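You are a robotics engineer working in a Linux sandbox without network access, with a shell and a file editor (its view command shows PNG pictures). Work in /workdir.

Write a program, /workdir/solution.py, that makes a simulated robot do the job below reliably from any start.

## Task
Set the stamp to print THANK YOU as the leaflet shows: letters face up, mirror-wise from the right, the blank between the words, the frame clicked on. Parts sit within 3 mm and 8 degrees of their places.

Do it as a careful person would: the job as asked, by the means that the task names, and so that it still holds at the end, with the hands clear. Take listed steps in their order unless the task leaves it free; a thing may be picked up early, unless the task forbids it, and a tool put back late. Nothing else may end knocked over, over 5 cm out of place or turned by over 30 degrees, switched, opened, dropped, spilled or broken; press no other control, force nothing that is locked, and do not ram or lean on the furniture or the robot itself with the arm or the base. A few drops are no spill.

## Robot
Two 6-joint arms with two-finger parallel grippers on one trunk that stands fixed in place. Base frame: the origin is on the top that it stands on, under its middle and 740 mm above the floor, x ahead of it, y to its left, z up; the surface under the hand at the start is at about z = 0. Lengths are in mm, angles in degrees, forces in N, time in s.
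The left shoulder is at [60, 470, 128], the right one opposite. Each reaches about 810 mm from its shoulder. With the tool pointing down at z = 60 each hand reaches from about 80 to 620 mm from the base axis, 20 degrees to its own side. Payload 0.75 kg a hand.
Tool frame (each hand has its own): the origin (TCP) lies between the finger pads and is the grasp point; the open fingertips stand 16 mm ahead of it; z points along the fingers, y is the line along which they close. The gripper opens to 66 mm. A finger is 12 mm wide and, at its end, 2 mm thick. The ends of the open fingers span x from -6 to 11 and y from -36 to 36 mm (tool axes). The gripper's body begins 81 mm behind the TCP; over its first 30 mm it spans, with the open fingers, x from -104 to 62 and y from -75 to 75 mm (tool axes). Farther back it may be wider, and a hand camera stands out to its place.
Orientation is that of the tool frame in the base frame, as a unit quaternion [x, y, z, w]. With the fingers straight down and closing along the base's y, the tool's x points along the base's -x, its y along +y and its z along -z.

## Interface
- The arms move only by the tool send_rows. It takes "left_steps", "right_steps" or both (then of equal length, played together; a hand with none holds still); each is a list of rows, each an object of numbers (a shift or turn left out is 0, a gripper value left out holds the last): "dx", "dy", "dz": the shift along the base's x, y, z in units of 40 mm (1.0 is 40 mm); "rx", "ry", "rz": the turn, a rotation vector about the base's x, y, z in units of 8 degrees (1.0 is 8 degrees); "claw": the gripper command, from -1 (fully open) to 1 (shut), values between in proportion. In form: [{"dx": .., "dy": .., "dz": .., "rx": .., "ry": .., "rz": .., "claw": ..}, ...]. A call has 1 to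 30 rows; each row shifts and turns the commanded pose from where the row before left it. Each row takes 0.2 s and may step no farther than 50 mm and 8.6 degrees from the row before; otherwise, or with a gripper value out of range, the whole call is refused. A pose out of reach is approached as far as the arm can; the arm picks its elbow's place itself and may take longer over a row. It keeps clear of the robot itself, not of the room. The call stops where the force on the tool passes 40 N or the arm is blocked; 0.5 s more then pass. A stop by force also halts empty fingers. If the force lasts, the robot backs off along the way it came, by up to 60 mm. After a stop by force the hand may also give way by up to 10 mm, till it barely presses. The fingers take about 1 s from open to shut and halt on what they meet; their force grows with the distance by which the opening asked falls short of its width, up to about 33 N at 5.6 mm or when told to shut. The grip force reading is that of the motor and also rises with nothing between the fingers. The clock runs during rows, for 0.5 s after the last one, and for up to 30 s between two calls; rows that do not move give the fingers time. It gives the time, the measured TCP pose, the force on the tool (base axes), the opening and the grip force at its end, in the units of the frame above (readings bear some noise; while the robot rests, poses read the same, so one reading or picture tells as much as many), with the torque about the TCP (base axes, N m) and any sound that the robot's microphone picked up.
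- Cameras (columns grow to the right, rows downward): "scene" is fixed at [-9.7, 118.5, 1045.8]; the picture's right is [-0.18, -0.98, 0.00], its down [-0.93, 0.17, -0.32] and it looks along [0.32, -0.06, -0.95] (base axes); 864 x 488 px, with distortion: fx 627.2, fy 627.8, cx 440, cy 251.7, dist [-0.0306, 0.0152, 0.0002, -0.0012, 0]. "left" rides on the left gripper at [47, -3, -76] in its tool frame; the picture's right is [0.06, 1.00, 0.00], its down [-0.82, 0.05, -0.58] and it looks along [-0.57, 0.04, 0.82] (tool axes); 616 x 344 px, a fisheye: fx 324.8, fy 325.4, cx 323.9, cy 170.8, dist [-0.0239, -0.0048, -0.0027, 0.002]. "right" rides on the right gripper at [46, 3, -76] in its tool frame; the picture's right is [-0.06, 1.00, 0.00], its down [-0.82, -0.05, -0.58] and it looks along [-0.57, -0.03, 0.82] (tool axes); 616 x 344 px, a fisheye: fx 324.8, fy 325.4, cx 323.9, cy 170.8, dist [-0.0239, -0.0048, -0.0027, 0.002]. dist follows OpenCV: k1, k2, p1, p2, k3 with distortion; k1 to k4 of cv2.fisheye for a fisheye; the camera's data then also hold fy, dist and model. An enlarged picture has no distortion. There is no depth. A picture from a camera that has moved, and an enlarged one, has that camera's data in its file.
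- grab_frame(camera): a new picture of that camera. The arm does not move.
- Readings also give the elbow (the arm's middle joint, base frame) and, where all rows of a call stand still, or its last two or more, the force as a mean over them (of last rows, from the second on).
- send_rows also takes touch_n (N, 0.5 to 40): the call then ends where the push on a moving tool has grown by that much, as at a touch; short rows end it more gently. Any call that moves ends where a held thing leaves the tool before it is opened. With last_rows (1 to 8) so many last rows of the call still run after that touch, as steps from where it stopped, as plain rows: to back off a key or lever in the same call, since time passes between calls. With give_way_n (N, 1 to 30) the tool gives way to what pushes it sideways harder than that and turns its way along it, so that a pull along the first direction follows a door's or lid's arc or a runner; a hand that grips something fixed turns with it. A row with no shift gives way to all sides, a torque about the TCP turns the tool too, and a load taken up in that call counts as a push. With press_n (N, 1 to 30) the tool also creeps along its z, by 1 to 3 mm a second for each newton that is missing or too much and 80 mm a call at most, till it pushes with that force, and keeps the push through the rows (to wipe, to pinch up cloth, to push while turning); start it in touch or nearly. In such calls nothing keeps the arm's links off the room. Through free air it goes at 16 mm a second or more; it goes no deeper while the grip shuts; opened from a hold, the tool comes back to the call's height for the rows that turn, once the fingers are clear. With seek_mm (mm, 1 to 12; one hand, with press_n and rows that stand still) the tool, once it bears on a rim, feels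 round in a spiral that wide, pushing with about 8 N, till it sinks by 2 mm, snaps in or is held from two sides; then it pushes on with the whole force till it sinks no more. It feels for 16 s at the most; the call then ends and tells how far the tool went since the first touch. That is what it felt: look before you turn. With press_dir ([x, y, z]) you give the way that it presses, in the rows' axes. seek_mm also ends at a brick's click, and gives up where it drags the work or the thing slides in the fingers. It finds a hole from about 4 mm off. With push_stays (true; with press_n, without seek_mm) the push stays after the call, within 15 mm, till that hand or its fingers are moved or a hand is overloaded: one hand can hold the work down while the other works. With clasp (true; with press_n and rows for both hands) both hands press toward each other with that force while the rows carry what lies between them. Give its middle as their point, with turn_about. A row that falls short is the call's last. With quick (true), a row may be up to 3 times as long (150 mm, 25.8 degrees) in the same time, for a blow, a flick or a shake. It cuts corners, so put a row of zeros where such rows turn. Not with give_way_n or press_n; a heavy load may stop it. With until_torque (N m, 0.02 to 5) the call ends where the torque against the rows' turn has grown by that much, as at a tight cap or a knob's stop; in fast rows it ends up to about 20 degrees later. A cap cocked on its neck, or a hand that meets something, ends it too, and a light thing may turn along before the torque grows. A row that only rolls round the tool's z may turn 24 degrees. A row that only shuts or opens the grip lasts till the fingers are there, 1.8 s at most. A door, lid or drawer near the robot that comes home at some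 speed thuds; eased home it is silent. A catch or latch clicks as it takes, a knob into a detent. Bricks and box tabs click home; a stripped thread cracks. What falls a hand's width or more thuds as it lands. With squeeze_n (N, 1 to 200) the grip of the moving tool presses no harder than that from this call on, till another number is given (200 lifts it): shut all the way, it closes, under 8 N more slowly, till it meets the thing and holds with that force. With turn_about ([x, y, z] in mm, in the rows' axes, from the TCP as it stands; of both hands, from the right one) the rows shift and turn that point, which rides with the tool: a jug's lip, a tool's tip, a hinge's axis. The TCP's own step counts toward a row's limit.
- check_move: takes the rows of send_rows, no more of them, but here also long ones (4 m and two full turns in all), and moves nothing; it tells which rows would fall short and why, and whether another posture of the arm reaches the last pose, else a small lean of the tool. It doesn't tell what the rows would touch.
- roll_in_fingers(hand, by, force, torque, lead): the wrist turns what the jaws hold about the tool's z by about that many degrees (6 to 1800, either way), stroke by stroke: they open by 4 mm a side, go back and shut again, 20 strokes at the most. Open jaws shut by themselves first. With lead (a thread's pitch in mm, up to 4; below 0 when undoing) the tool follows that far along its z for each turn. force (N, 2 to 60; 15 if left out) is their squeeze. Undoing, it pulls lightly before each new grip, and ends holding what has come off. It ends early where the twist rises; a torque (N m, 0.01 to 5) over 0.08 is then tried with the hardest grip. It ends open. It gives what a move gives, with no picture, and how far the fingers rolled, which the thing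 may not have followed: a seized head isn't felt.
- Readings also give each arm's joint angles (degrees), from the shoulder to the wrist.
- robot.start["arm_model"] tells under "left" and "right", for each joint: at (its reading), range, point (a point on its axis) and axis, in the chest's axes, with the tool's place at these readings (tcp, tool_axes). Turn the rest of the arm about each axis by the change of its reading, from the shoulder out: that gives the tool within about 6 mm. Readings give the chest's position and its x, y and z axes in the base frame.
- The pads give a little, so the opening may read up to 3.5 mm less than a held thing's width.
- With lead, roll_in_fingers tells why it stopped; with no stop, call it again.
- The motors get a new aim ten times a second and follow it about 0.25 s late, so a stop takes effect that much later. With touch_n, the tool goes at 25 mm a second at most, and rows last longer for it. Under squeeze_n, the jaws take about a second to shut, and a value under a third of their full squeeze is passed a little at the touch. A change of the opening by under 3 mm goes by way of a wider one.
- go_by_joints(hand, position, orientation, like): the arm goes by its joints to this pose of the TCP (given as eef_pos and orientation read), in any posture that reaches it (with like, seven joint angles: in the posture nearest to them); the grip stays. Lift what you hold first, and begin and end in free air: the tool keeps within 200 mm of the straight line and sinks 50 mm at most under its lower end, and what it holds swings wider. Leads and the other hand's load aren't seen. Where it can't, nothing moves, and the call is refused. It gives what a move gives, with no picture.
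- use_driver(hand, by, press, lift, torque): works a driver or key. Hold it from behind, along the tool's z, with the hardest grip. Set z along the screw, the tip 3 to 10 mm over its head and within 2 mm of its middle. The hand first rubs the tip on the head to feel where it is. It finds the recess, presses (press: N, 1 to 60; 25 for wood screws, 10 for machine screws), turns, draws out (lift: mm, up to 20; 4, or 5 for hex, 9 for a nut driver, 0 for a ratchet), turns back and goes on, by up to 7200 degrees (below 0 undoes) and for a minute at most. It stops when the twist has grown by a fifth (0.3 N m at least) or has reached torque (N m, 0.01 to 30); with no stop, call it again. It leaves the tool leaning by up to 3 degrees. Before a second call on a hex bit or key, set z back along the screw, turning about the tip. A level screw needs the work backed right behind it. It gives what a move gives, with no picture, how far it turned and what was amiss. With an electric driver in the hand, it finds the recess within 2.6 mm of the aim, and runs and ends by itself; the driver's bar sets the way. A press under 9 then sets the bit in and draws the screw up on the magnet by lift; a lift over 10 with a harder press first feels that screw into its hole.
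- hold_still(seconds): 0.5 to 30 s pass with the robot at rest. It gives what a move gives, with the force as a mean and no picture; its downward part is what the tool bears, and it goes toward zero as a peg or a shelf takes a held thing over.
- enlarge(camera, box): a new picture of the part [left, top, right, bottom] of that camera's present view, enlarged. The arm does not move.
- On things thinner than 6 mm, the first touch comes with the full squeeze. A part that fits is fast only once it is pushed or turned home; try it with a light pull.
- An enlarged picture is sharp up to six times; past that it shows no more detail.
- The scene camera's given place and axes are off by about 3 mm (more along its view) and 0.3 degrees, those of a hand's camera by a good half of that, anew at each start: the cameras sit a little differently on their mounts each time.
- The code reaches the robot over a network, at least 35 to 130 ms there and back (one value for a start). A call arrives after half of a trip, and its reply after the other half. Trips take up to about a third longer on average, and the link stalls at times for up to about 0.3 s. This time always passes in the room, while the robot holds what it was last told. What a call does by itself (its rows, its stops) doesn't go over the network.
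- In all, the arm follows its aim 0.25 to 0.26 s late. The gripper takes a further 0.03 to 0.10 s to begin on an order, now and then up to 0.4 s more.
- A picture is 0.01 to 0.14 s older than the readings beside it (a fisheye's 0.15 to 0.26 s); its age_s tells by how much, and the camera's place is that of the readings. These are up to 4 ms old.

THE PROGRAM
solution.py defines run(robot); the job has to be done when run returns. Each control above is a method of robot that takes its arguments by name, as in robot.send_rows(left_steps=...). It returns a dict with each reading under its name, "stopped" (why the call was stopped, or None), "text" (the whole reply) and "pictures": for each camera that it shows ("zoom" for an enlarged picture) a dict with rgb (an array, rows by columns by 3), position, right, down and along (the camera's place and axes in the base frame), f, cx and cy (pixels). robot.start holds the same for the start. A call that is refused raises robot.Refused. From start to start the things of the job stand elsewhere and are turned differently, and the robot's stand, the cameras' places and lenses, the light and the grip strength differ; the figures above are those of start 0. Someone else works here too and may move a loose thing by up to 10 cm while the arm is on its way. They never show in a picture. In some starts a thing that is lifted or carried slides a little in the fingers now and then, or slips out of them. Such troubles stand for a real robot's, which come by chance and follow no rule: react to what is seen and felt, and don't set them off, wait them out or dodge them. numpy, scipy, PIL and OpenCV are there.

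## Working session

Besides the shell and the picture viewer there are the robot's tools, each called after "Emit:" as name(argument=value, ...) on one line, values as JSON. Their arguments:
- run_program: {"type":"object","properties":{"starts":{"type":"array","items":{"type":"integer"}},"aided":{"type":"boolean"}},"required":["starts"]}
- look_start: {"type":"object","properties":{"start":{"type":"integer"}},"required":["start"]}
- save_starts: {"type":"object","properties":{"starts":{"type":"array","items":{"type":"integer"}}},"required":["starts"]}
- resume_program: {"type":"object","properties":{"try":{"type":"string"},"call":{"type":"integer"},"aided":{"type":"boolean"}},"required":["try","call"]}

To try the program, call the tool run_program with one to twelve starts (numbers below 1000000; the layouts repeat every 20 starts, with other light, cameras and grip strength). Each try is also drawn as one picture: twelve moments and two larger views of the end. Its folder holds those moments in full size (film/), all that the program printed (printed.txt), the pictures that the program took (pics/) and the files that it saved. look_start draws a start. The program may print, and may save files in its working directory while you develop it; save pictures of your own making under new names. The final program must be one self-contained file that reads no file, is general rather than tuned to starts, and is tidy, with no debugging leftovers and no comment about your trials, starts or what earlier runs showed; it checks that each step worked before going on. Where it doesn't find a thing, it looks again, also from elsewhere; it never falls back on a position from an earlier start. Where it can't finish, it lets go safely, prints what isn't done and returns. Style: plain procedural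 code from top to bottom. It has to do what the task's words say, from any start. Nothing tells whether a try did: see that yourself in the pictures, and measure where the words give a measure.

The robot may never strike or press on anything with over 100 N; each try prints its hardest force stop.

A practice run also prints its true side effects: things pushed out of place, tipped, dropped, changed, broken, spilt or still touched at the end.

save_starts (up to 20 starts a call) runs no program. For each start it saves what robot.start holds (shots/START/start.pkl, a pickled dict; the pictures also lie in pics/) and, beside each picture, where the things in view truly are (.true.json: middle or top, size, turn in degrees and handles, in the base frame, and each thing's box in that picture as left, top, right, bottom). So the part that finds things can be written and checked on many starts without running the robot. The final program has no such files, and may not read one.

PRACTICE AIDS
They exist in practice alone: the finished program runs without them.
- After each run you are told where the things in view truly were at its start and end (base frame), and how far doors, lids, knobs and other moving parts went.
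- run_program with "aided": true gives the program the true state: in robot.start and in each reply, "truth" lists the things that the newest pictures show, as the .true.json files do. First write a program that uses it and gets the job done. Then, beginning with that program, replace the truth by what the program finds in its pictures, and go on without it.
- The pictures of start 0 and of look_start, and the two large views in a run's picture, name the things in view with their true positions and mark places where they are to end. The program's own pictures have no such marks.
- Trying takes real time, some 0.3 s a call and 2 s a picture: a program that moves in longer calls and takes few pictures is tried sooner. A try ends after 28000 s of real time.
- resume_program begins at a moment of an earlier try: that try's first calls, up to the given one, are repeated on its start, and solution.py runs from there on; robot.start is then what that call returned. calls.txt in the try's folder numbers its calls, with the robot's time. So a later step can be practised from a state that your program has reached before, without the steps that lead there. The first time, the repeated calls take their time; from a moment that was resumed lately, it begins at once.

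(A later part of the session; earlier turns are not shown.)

```bash
cd /workdir; ls dev dev/src runs | head -120; wc -l dev/src/*
```

```text
dev:
a1.py
a2.py
a3.py
a4.py
a5.py
a6.py
a7.py
a8.py
b1.py
b2.py
b3.py
b4.py
build.py
c1.py
c2.py
c3.py
c4.py
c5.py
c6.py
c7.py
c8.py
c9.py
close_012_start25.pkl
close_012_start27.pkl
core.py
core_v2.py
d1.py
d2.py
d3.py
d4.py
d5.py
devlib.py
dimfit.py
e1.py
ed.py
exp_base.py
f1.py
f2.py
f3.py
f4.py
f5.py
g1.py
g2.py
g3.py
g4.py
g5.py
g6.py
g7.py
g8.py
g9.py
glyph.py
glyphs.pkl
h1.py
h2.py
h3.py
h4.py
i1.py
i2.py
i3.py
i4.py
j1.py
j2.py
j3.py
jd.py
kin.py
lg.sh
lib.py
looks.pkl
looks2.pkl
replay.py
sheet.py
src
src_v1
src_v2
src_v3
trace.py
util.py
vis0.py
x1.py
x2.py
x3.py
x4.py
x5.py

dev/src:
10_base.py
20_models.py
30_vision.py
40_motion.py
45_plan.py
50_survey.py
70_job.py

runs:
002_start3
003_start4
004_start4
005_start1
005_start11
005_start14
005_start18
005_start3
005_start7
006_start5
006_start6
007_start6
008_start6
009_start0
009_start1
009_start6
010_start0
010_start1
010_start3
010_start6
011_start1
011_start3
011_start6
012_start20
012_start21
   64 dev/src/10_base.py
  218 dev/src/20_models.py
  226 dev/src/30_vision.py
  302 dev/src/40_motion.py
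  219 dev/src/45_plan.py
  290 dev/src/50_survey.py
  459 dev/src/70_job.py
 1778 total
```

```bash
cd /workdir; cat dev/src/10_base.py dev/src/20_models.py
```

```text
"""Set the stamp to THANK YOU and click the frame on.

Lengths are in mm and angles in degrees. A pose is a 4 x 4 matrix in the base frame.
"""
from functools import cache
from itertools import product
from types import SimpleNamespace as Record

import cv2
import numpy as np
from numpy.lib.stride_tricks import sliding_window_view
from scipy.spatial.transform import Rotation

EX, EY, EZ = np.eye(3)
inv = np.linalg.inv
norm = np.linalg.norm


# ---------------------------------------------------------------- poses

def pose(place=(0, 0, 0), axes=np.eye(3)):
    T = np.eye(4)
    T[:3, :3], T[:3, 3] = axes, place
    return T


def turn(vector):
    return cv2.Rodrigues(np.radians(np.array(vector, float)))[0]


def spin(vector):
    return pose(axes=turn(vector))


def apply(T, points):
    return np.asarray(points) @ T[:3, :3].T + T[:3, 3]


def difference(A, B):
    """The shift and the rotation vector that take pose B to pose A."""
    rotation = Rotation.from_matrix(A[:3, :3] @ B[:3, :3].T)
    return np.r_[A[:3, 3] - B[:3, 3], rotation.as_rotvec(degrees=True)]


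def moved(T, step):
    return pose(T[:3, 3] + step[:3], turn(step[3:]) @ T[:3, :3])


def raised(T, height):
    return pose(height * EZ) @ T


def angle(a, b):
    return np.degrees(np.arctan2(norm(np.cross(a, b)), np.dot(a, b)))


def heading(T):
    return np.degrees(np.arctan2(T[1, 0], T[0, 0]))


def corners(low, high):
    return np.array(list(product(*zip(low, high))), float)


# ---------------------------------------------------------------- shapes of the parts
# A block's origin is the middle of its foot's underside; its y is the letter's "up".
# The holder's origin is the middle of the pocket row on its top; the label lies toward -y.
# The origins of the frame and of the board are the middles of their tops.
# The leaflet's origin is the middle of its page's lower edge; its y runs up the page.

WORD = ["T", "H", "A", "N", "K", "blank", "Y", "O", "U"]
SPARES = {"S", "L", "E"}
SYMMETRIC = {"N", "O", "blank", "frame", None}
PITCH = 18.8
POCKET_DEPTH = 12.0
HOLDER_HEIGHT = 26.0
BOARD_HEIGHT = 9.0
LETTER_HEIGHT = 29.3
FRAME_THICKNESS = 6.0
PIN_X, PIN_HEIGHT = 95.2, 6.0
BATTEN_HEIGHT = 8.0
BLOCK_MIDDLE = np.array([0, 0, 14.0])
BLOCK_CORNERS = np.vstack([corners((-7.2, -10.4, 0), (7.2, 10.4, 11.6)), corners((-6.9, -7.4, 26), (6.9, 7.4, 28.1)),
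                           corners((-4, -5, 29), (4, 5, LETTER_HEIGHT))])
RESTING_TILTS = 0 * EX, 90 * EY, -90 * EY, 101 * EX, -101 * EX, 180 * EX
FRAME_CORNERS = corners((-104, -20, -FRAME_THICKNESS), (104, 20, 0))
HOLDER_UNDERSIDE = np.array(list(product(range(-105, 106, 15), (-40, 24), [-HOLDER_HEIGHT])), float)
FRAME_SEAT = pose((0, 0, FRAME_THICKNESS))
BOARD_BOX = (-310, -120, -BOARD_HEIGHT), (310, 120, 0)


def mirrored(half):
    return half + [(-x, y) for x, y in half[::-1] if x]


def oval(a, b, y=0, start=0, stop=360, count=16):
    t = np.radians(np.linspace(start, stop, count, endpoint=stop - start != 360))
    c, s = np.cos(t), np.sin(t)
    return list(zip(a * np.sign(c) * abs(c) ** .9, y + b * np.sign(s) * abs(s) ** .9))


# Outlines of the mirrored type, as seen from above.
GLYPHS = {
    "T": [mirrored([(4.16, 5.58), (4.16, 3.79), (1.01, 3.79), (1.01, -5.58)])],
    "H": [mirrored([(2.16, 1.2), (2.16, 5.58), (4.19, 5.58), (4.19, -5.58), (2.16, -5.58), (2.16, -.77)])],
    "A": [mirrored([(1.23, 5.58), (4.79, -5.58), (2.77, -5.58), (1.9, -2.73)]),
          [(0, 3.93), (1.39, -.95), (-1.39, -.95)]],
    "N": [[(4.18, 5.58), (1.8, 5.58), (-2.41, -2.96), (-2.41, 5.58), (-4.18, 5.58), (-4.18, -5.58),
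           (-1.8, -5.58), (2.41, 2.96), (2.41, -5.58), (4.18, -5.58)]],
    "K": [[(4.57, 5.58), (2.52, 5.58), (2.52, .56), (-1.9, 5.58), (-4.26, 5.58), (-.05, .87),
           (-4.57, -5.58), (-2.21, -5.58), (1.34, -.43), (2.52, -1.48), (2.52, -5.58), (4.57, -5.58)]],
    "Y": [mirrored([(0, .87), (2.34, 5.58), (4.5, 5.58), (1.03, -1.02), (1.03, -5.58)])],
    "O": [oval(4.95, 5.61, count=20), oval(2.84, 3.79)],
    "U": [[(-4.26, 5.58)] + oval(4.28, 4.39, -1.22, 180, 360, 9) + [(4.26, 5.58), (2.23, 5.58)]
          + oval(2.23, 2.55, -1.17, 360, 180, 7) + [(-2.23, 5.58)]],
    "S": [[(-4.01, 2.96), (-2.98, 4.79), (-1.54, 5.46), (0, 5.61), (1.75, 5.36), (3.18, 4.39), (3.85, 2.65), (3.29, .92),
           (1.85, -.2), (-1.34, -1.17), (-2.26, -2.14), (-1.85, -3.37), (0, -3.83), (1.64, -3.42), (2.36, -2.24),
           (4.26, -2.55), (3.29, -4.49), (1.85, -5.36), (0, -5.61), (-2.05, -5.3), (-3.59, -4.18), (-4.28, -2.35),
           (-3.7, -.51), (-2.05, .61), (1.03, 1.48), (1.85, 2.55), (1.44, 3.57), (0, 3.98), (-1.44, 3.62), (-2.11, 2.65)]],
    "L": [[(3.62, 5.58), (1.54, 5.58), (1.54, -3.75), (-3.62, -3.75), (-3.62, -5.58), (3.62, -5.58)]],
    "E": [[(4.06, 5.58), (-3.7, 5.58), (-3.7, 3.77), (1.95, 3.77), (1.95, .97), (-3.29, .97), (-3.29, -.84),
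           (1.95, -.84), (1.95, -3.75), (-4.06, -3.75), (-4.06, -5.58), (4.06, -5.58)]],
}


def edge(a, b, face1=EZ, face2=EZ, radius=0, spacing=1.5, weight=1):
    """Points along an edge. Columns: place, direction, the two face normals, radius, weight."""
    a, b = np.array(a, float), np.array(b, float)
    length = norm(b - a)
    along = (b - a) / length
    trim = min(radius + .4, length / 4)
    count = max(1, round((length - 2 * trim) / spacing))
    steps = trim + (length - 2 * trim) * (np.arange(count) + .5) / count
    points = a + steps[:, None] * along - radius * (face1 + face2)
    rest = np.r_[along, face1, face2, radius, weight * min(1, length / spacing)]
    return np.hstack([points, np.tile(rest, (count, 1))])


def polygon_edges(points, z, **style):
    return [edge((*a, z), (*b, z), **style) for a, b in zip(points, points[1:] + points[:1])]


def rectangle_edges(x0, x1, y0, y1, z, **style):
    return polygon_edges([(x0, y0), (x1, y0), (x1, y1), (x0, y1)], z, **style)


def box_edges(low, high, top=True, bottom=True, **style):
    ends, edges = np.array([low, high], float), []
    for k, si, sj in product(range(3), (0, 1), (0, 1)):
        i, j = (k + 1) % 3, (k + 2) % 3
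        a, b = ends.copy()
        a[[i, j]] = b[[i, j]] = ends[si, i], ends[sj, j]
        if k == 2 or (top if a[2] == high[2] else bottom):
            edges.append(edge(a, b, np.eye(3)[i] * (2 * si - 1), np.eye(3)[j] * (2 * sj - 1), **style))
    return edges


def shape(edges, boxes=(), border=None):
    """A part: its edges, the boxes that it fills, and for a large one pairs of points across its border."""
    return Record(edges=np.vstack(edges), border=border,
                  boxes=[(np.add(low, shrink), np.subtract(high, shrink)) for low, high, shrink in boxes])


def border(half, band, tone, middle=(0, 0)):
    """Points just inside and outside a rectangle, and the mix of red, green and blue that is higher inside."""
    ring = np.vstack(rectangle_edges(-1, 1, -1, 1, 0, spacing=.08))[:, :3]
    inside, outside = (ring * [*np.add(half, offset), 0] + [*middle, 0] for offset in (-band, 2 * band))
    return Record(inside=inside, outside=outside, tone=tone, least=0)


def holder_ends():
    """Where the holder's teal gives way to the label, to a pin or to the ground: all that its pockets don't repeat."""
    pairs = [((65, y, -19), (58, y, -17.6)) for y in range(-38, -25, 2)]
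    pairs += [((100, y, 0), (113, y, z)) for y, z in product((-15, -8, 8, 15), (0, -HOLDER_HEIGHT))]
    pairs += [((100, y, -19), (114, y, -HOLDER_HEIGHT)) for y in (-37, -31)]
    pairs += [((PIN_X + x, y, 0), (PIN_X + x / 5, y / 12, PIN_HEIGHT)) for x, y in product((-4, 4), (-9, 9))]
    inside, outside = np.vstack([pairs, np.multiply(pairs, (-1, 1, 1))]).transpose(1, 0, 2)
    return Record(inside=inside, outside=outside, tone=(-2, 1, 1), least=.45)


@cache
def block_shape(letter):
    """A block; with the letter None, one whose letter is not known."""
    foot, head = ((-7.15, -10.6, 0), (7.15, 10.6, 11.65)), ((-7.2, -7.52, 11.65), (7.2, 7.52, 26.3))
    pad = (-6.88, -7.36, 26.3), (6.88, 7.36, 28.15)
    edges = box_edges(*foot, radius=1.3) + box_edges(*head, top=letter == "blank", bottom=False, radius=.95)
    boxes = [(*foot, .55), ((*head[0][:2], 0), head[1], .4)]
    if letter != "blank":
        edges += box_edges(*pad, bottom=False)
        for out, across in ((EX, EY), (-EX, EY), (EY, EX), (-EY, EX)):
            middle, half = out * pad[1] + pad[0][2] * EZ, across * pad[1]
            edges.append(edge(middle - half, middle + half, out, out))
        boxes.append(((*pad[0][:2], 25), pad[1], .05))
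    for outline in GLYPHS.get(letter, []):
        edges += polygon_edges(outline, LETTER_HEIGHT)
    return shape(edges, boxes)


def seat(index):
    """The pose, in the holder, of the word's letter with this index: the first is on the right."""
    return pose(((4 - index) * PITCH, 0, -POCKET_DEPTH))


@cache
def holder_shape(seated=()):
    """The holder, with the word's letters that have these indices."""
    body, plate = ((-104, -20, -17.6), (104, 20, 0)), ((-108.4, -42.1, -HOLDER_HEIGHT), (108.4, 26, -19))
    edges = box_edges(*body, bottom=False, spacing=4) + box_edges(*plate, radius=2, spacing=6, weight=.4)
    edges += rectangle_edges(-60.1, 60.1, -39.5, -22.4, -17.6, spacing=3)
    boxes = [(*body, .1), (*plate, .7)]
    for x in PITCH * np.arange(-4, 5):
        edges += rectangle_edges(x - 7.92, x + 7.92, -11.49, 11.49, 0, spacing=3)
    for index in seated:
        block, place = block_shape(WORD[index]), seat(index)[:3, 3]
        tops = block.edges[block.edges[:, 2] > (25 if WORD[index] == "blank" else 28)]
        edges.append(tops * np.r_[np.ones(13), .4] + np.r_[place, np.zeros(11)])
        boxes += [(low + place, high + place, 0) for low, high in block.boxes]
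    return shape(edges, boxes, holder_ends())


@cache
def frame_shape():
    edges = box_edges((-104, -20, -FRAME_THICKNESS), (104, 20, 0), spacing=4)
    edges += rectangle_edges(-83.5, 83.5, -8.5, 8.5, 0, spacing=4)
    boxes = []
    for s in (1, -1):
        edges += rectangle_edges(-82.2, 82.2, 14.5 * s - 1, 14.5 * s + 1, 0, spacing=6)
        edges += polygon_edges([(PIN_X * s + x, y) for x, y in oval(3.55, 3.55, count=12)], 0)
        boxes.append(((-104, 14.25 * s - 5.75, -FRAME_THICKNESS), (104, 14.25 * s + 5.75, 0), .1))
        boxes.append(((93.75 * s - 10.25, -20, -FRAME_THICKNESS), (93.75 * s + 10.25, 20, 0), .1))
    return shape(edges, boxes, border((104, 20), 3, (0, 0, 1)))


@cache
def board_shape():
    edges = []
    for s, z in product((1, -1), (0, -BOARD_HEIGHT)):
        edges += [edge((-310, 120 * s, z), (310, 120 * s, z), EY * s, EY * s if z else EZ, spacing=10),
                  edge((310 * s, -120, z), (310 * s, 120, z), EX * s, EX * s if z else EZ, spacing=4)]
    battens = [((x - 5, y - 29, 0), (x + 5, y + 29, BATTEN_HEIGHT), 0) for x, y in product((-59, 59), (-45, 45))]
    return shape(edges, battens, border(BOARD_BOX[1][:2], 10, (-1, 0, 1)))


@cache
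def leaflet_shape():
    edges = rectangle_edges(-210, 210, 0, 305, 0, spacing=6) + rectangle_edges(55, 196, 53, 97, 0, spacing=6)
    rules = (-201, 142, 201, 142), (-100, 8, -100, 274), (51, 8, 51, 142), (0, 142, 0, 274), (100, 142, 100, 274)
    edges += [edge((x0, y0, 0), (x1, y1, 0), spacing=12) for x0, y0, x1, y1 in rules]
    return shape(edges, [((-210, 0, -4), (210, 305, 0), .5)], border((210, 152), 4, (0, 0, 1), (0, 152)))


def shape_of(thing):
    return frame_shape() if thing.name == "frame" else block_shape(thing.name)


def corners_of(thing):
    return FRAME_CORNERS if thing.name == "frame" else BLOCK_CORNERS


@cache
def hand_points(opening):
    """Points of the hand in the tool's frame, each with the gap that it has to keep."""
    points = [(3 + across * (5 + .22 * back), side * (opening / 2 + out * (2 + .24 * back + .003 * back ** 2)),
               16 - back, .07 * back)
              for back, across, side, out in product((0, 4, 8, 13, 19, 26, 34, 43, 53, 64), (-1, 0, 1), (1, -1), (0, 1))]
    rail, wrist_body = ((-22, -76, -100), (28, 76, -77)), ((-34, -34, -230), (34, 34, -100))
    camera, housing = ((30, -16, -100), (58, 16, -77)), ((-108, -26, -140), (-34, 26, -100))
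    for low, high in (rail, wrist_body, camera, housing):
        axes = [np.linspace(a, b, (b - a) // 18 + 2) for a, b in zip(low, high)]
        points += [(*point, 7) for point in product(*axes)]
    return np.array(points)


def fingers_shape(opening):
    """The fingers' outline as the hand camera sees it, in the tool's frame."""
    edges = []
    for s in (1, -1):
        inner, outer = s * opening / 2, s * (opening / 2 + 2)
        edges += [edge((-1.8, inner, 16), (-8.4, inner + .3 * s, -20), -EZ, -EZ),
                  edge((8.05, outer, 16), (17.15, outer + 8.75 * s, -20), EX, EX),
                  edge((-1.8, inner, 16), (8.05, inner, 16), -EZ, -EZ, spacing=.5)]
    return shape(edges)
```

```bash
cd /workdir; cat dev/src/30_vision.py
```

```text
# ---------------------------------------------------------------- fitting shapes to pictures

# How far a fit may shift along and turn about the base's x, y and z.
FREE = 10, 10, 10, 5, 5, 10
RESTING = 10, 10, .02, .02, .02, 10
LOOSE = 10, 10, 5, 20, 20, 20
PADDING = 130


def make_view(picture):
    axes = np.array([picture["right"], picture["down"], picture["along"]]).T
    return Record(camera=pose(picture["position"], Rotation.from_matrix(axes).as_matrix()),
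                  image=picture["rgb"].astype(np.float32), blurred={}, maps={},
                  focal=picture["f"], centre=np.array([picture["cx"], picture["cy"]]),
                  masked=np.zeros(picture["rgb"].shape[:2], np.uint8), covers=[])


def project(view, points):
    local = (np.asarray(points) - view.camera[:3, 3]) @ view.camera[:3, :3]
    return view.focal * local[..., :2] / np.maximum(local[..., 2:], 1) + view.centre


def back_project(view, pixel, z):
    ray = view.camera[:3, :3] @ np.r_[(pixel - view.centre) / view.focal, 1]
    return view.camera[:3, 3] + ray * (z - view.camera[2, 3]) / ray[2]


def pixels_per_mm(view, point):
    return view.focal / max(1, (point - view.camera[:3, 3]) @ view.camera[:3, 2])


def in_sight(view, points):
    """Which points lie in the picture, clear of the fingers and of the parts that cover them."""
    pixels = project(view, points)
    seen = ((pixels > 3) & (pixels < np.array(view.masked.shape[::-1]) - 4)).all(1)
    seen[seen] = view.masked[tuple(pixels[seen].astype(int).T[::-1])] == 0
    for part, T in view.covers:
        seen &= ~hidden(part, apply(inv(T), points), apply(inv(T), view.camera[:3, 3]))
    return seen


def masking(view, solids):
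    """The view with these convex solids, each given by its corners, left out."""
    masked = view.masked.copy()
    for points in solids:
        ahead = apply(inv(view.camera), points)[:, 2] > 20
        if ahead.any():
            outline = cv2.convexHull(project(view, points[ahead]).astype(np.int32))
            cv2.fillConvexPoly(masked, outline, 1)
            cv2.polylines(masked, [outline], True, 1, 3)
    return Record(**{**vars(view), "masked": masked, "maps": {}, "covers": []})


def solids_of(part, T):
    return [apply(T, corners(*box)) for box in part.boxes]


def hidden(part, points, eye):
    rays = eye - points + 1e-9
    behind = np.zeros(len(points), bool)
    for low, high in part.boxes:
        a, b = (low - points) / rays, (high - points) / rays
        behind |= np.maximum(np.minimum(a, b).max(1), 0) < np.minimum(np.maximum(a, b).min(1), 1)
    return behind


def visible_edges(view, part, T):
    """Where the part's edges should show: points, pixels, normals in the picture and weights."""
    eye = apply(inv(T), view.camera[:3, 3])
    place, along, face1, face2, radius, weight = np.split(part.edges, [3, 6, 9, 12, 13], axis=1)
    sight = (eye - place) / norm(eye - place, axis=1, keepdims=True)
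    facing = np.sort([(face1 * sight).sum(1), (face2 * sight).sum(1)], axis=0)
    side = np.cross(along, sight)
    side *= np.sign((side * (face1 + face2)).sum(1, keepdims=True)) / (norm(side, axis=1, keepdims=True) + 1e-9)
    crease = facing[0] > .03
    local = place + radius * np.where(crease[:, None], (face1 + face2) * .707, side)
    keep = (facing[1] > .03) & ~(crease & (facing[0] < .12)) & ~hidden(part, local, eye)
    points = apply(T, local[keep])
    pixels = project(view, points)
    tangent = project(view, points + .1 * along[keep] @ T[:3, :3].T) - pixels
    normals = tangent[:, ::-1] * [1, -1] / (norm(tangent, axis=1, keepdims=True) + 1e-9)
    return points, pixels, normals, weight[keep, 0]


def sample(image, pixels):
    pixels = pixels.astype(np.float32)
    return cv2.remap(image, pixels[..., 0], pixels[..., 1], cv2.INTER_LINEAR, borderMode=cv2.BORDER_REPLICATE)


def stress_colour(change):
    grey = change.mean(-1, keepdims=True)
    return (grey + 2 * (change - grey)) / np.sqrt(3)


def nearest_edges(view, pixels, normals, spread, scale):
    """For each pixel, how far along its normal the likeliest edge lies, and how distinct that is."""
    step = max(.7, spread / 4)
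    reach = int(np.ceil(2.5 * spread / step))
    level = round(2 * np.log2(step)) if step > 1.2 else 0
    if level not in view.blurred:
        view.blurred[level] = cv2.GaussianBlur(view.image, (0, 0), .55 * 2 ** (level / 2)) if level else view.image
    offsets = np.arange(-reach - 1, reach + 2) * step
    line = pixels[:, None] + normals[:, None] * offsets[:, None]
    aside = normals[:, None, ::-1] * [1, -1] * scale
    colours = np.mean([sample(view.blurred[level], line + k * aside) for k in (-.5, -.25, 0, .25, .5)], axis=0)
    slope = norm(stress_colour(colours[:, 2:] - colours[:, :-2]), axis=2) / (colours.mean((1, 2))[:, None] + 25)
    clarity = slope ** 2 / (slope ** 2 + .05 ** 2)
    before, middle, after = slope[:, :-2], slope[:, 1:-1], slope[:, 2:]
    offsets = offsets[2:-2]
    appeal = clarity[:, 1:-1] * middle ** .25 * (middle >= before) * (middle > after)
    appeal *= np.exp(-.5 * (offsets / spread) ** 2)
    best = np.arange(len(pixels)), appeal.argmax(1)
    bend = np.minimum(before[best] - 2 * middle[best] + after[best], -1e-6)
    fraction = np.clip(.5 * (before[best] - after[best]) / bend, -.5, .5)
    return offsets[best[1]] + step * fraction, clarity[:, 1:-1][best] * (appeal[best] > 0)


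def fit(view, part, start, slack=FREE, first_spread=1.5):
    """Move a pose till the part's edges lie on the picture's. The score is the share of edges found."""
    T, prior = start, np.diag(1 / np.square(slack, dtype=float))
    eye, axes = view.camera[:3, 3], view.camera[:3, :3]
    for spread in np.geomspace(first_spread, .15, 7):
        points, pixels, normals, weights = visible_edges(view, part, T)
        seen = in_sight(view, points)
        if seen.sum() < 15:
            return Record(pose=start, score=0, share=0, evidence=0)
        points, pixels, normals, weights = points[seen], pixels[seen], normals[seen], weights[seen]
        scale = pixels_per_mm(view, points.mean(0))
        spread = max(1, spread * scale)
        offsets, clarity = nearest_edges(view, pixels, normals, spread, scale)
        local = (points - eye) @ axes
        pull = np.c_[normals, -(normals * local[:, :2]).sum(1) / local[:, 2]] * view.focal / local[:, 2:] @ axes.T
        slopes = np.c_[pull, np.radians(np.cross(points - T[:3, 3], pull))]
        back, errors = difference(start, T), offsets
        for width in spread * np.array([1, 1, .5, .5, .5]):
            trust = weights * clarity / (1 + (errors / width) ** 2) ** 2 / (2 * spread ** 2)
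            step = np.linalg.solve(slopes.T * trust @ slopes + prior, slopes.T @ (trust * offsets) + prior @ back)
            errors = offsets - slopes @ step
        T = moved(T, step)
    found = clarity * np.exp(-.5 * (errors / max(1, .15 * scale)) ** 2)
    return Record(pose=T, score=found @ weights / weights.sum(), share=seen.mean(), evidence=(found - .4) @ weights)


def edge_maps(view, zoom):
    """For each of twelve directions, how much each pixel of the shrunk picture looks like such an edge."""
    if zoom not in view.maps:
        small = cv2.resize(view.image, None, fx=zoom, fy=zoom, interpolation=cv2.INTER_AREA)
        small = cv2.GaussianBlur(small, (0, 0), .6)
        light = cv2.blur(small.mean(2), (7, 7))[..., None] + 25
        dx, dy = (stress_colour(cv2.Sobel(small, -1, *order) / 4 / light) for order in ((1, 0), (0, 1)))
        power = (dx * dx + dy * dy).sum(2)
        strength = power / (power + .08 ** 2) * (cv2.dilate(cv2.resize(view.masked, small.shape[1::-1]), None) == 0)
        double = np.arctan2(2 * (dx * dy).sum(2), (dx * dx - dy * dy).sum(2))
        maps = [cv2.GaussianBlur(strength * (np.cos(off) + np.cos(2 * off)) / 2, (0, 0), .7)
                for off in (double - k * np.pi / 6 for k in range(12))]
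        view.maps[zoom] = np.pad(np.float32(maps), ((0, 0), (PADDING, PADDING), (PADDING, PADDING)))
    return view.maps[zoom]


def slide_search(view, part, guesses, reach, detail=1.6, peaks=1):
    """Slide each guess up to reach mm over the picture, seen at detail px a mm; gives (score, pose), best first."""
    middle = np.mean([apply(T, part.edges[:, :3].mean(0)) for T in guesses], axis=0)
    scale = pixels_per_mm(view, middle)
    zoom = 2 ** (np.clip(round(3 * np.log2(detail / scale)), -15, 0) / 3)
    margin = min(int(reach * zoom * scale) + 2, PADDING // 2)
    windows = sliding_window_view(edge_maps(view, zoom), (2 * margin + 1,) * 2, axis=(1, 2))
    sparse = Record(edges=part.edges[::len(part.edges) // 400 + 1], boxes=part.boxes)
    found = []
    for T in guesses:
        _, pixels, normals, weights = visible_edges(view, sparse, T)
        cells = np.round((pixels + .5) * zoom - .5).astype(int) + PADDING - margin
        near = ((cells >= 0) & (cells < windows.shape[2:0:-1])).all(1)
        if near.sum() < 15:
            continue
        directions = np.round(np.arctan2(normals[near, 1], normals[near, 0]) * 12 / np.pi).astype(int) % 12
        scores = np.tensordot(np.float32(weights[near] / weights.sum()),
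                              windows[directions, cells[near, 1], cells[near, 0]], 1)
        for _ in range(peaks):
            _, score, _, cell = cv2.minMaxLoc(scores)
            place = back_project(view, project(view, middle) + (np.array(cell) - margin) / zoom, middle[2])
            found.append((score, pose(place - middle) @ T))
            cv2.circle(scores, cell, 6, -1, -1)
    return sorted(found, key=lambda hit: -hit[0])


def merit(found):
    return found.score * min(1, .5 + found.share)


def locate(view, part, guesses, reach, slack=FREE, tries=4, peaks=1, detail=1.6):
    """The best fit of the part near any of the guesses."""
    starts = slide_search(view, part, guesses, reach, detail, peaks)[:tries]
    fits = [fit(view, part, T, slack, 2.4 / detail) for _, T in starts]
    return max(fits, key=merit, default=Record(pose=guesses[0], score=0, share=0, evidence=0))


@cache
def stencil_of(letter, yaw):
    """The letter, dark on light, at five pixels a mm."""
    outlines = [np.int32(16 * (20 * (line @ turn(yaw * EZ)[:2, :2].T) + 117.5)) for line in GLYPHS[letter]]
    fine = cv2.fillPoly(np.ones((236, 236), np.float32), outlines, 0, 8, 4)
    return cv2.resize(fine, (59, 59), interpolation=cv2.INTER_AREA)


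def read_letter(view, T):
    """The letter on a block at this pose, the pose with that letter's "up", and how clear the reading is."""
    sight = apply(inv(T), view.camera[:3, 3]) - LETTER_HEIGHT * EZ
    sight /= norm(sight)
    x, y = np.meshgrid(*[np.arange(-37, 38) / 5] * 2)
    face = apply(T, np.dstack([x, y, np.full(x.shape, LETTER_HEIGHT)]))
    if sight[2] < .25 or in_sight(view, face[10:-10:5, 10:-10:5].reshape(-1, 3)).mean() < .9:
        return None, T, 0
    sharpness = pixels_per_mm(view, T[:3, 3]) * sight[2]
    patch = sample(view.image, project(view, face))[..., 0]
    dark, light = np.percentile(patch[16:-16, 16:-16], (8, 92))
    if dark > .72 * light:
        return "blank", T, min(1, sharpness / 3)
    patch = np.minimum(patch, np.percentile(patch[16:-16, 16:-16], 65) if sharpness > 2.5 else 255).astype(np.float32)
    ranking = []
    for letter, yaw in product(GLYPHS, range(0, 360, 90 if T[2, 2] > .9 else 180)):
        stencil = cv2.GaussianBlur(stencil_of(letter, yaw), (0, 0), .8 + 3 / sharpness)
        ranking.append((cv2.matchTemplate(patch, stencil, cv2.TM_CCOEFF_NORMED).max(), letter, yaw))
    likeness, letter, yaw = max(ranking)
    rival = max(other for other, name, _ in ranking if name != letter)
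    clarity = float(np.clip(min((likeness - .5) / .3, (likeness - rival) / .08, sharpness / 1.5), 0, 1))
    return (letter, T @ spin(yaw * EZ), clarity) if clarity > .15 else (None, T, 0)
```

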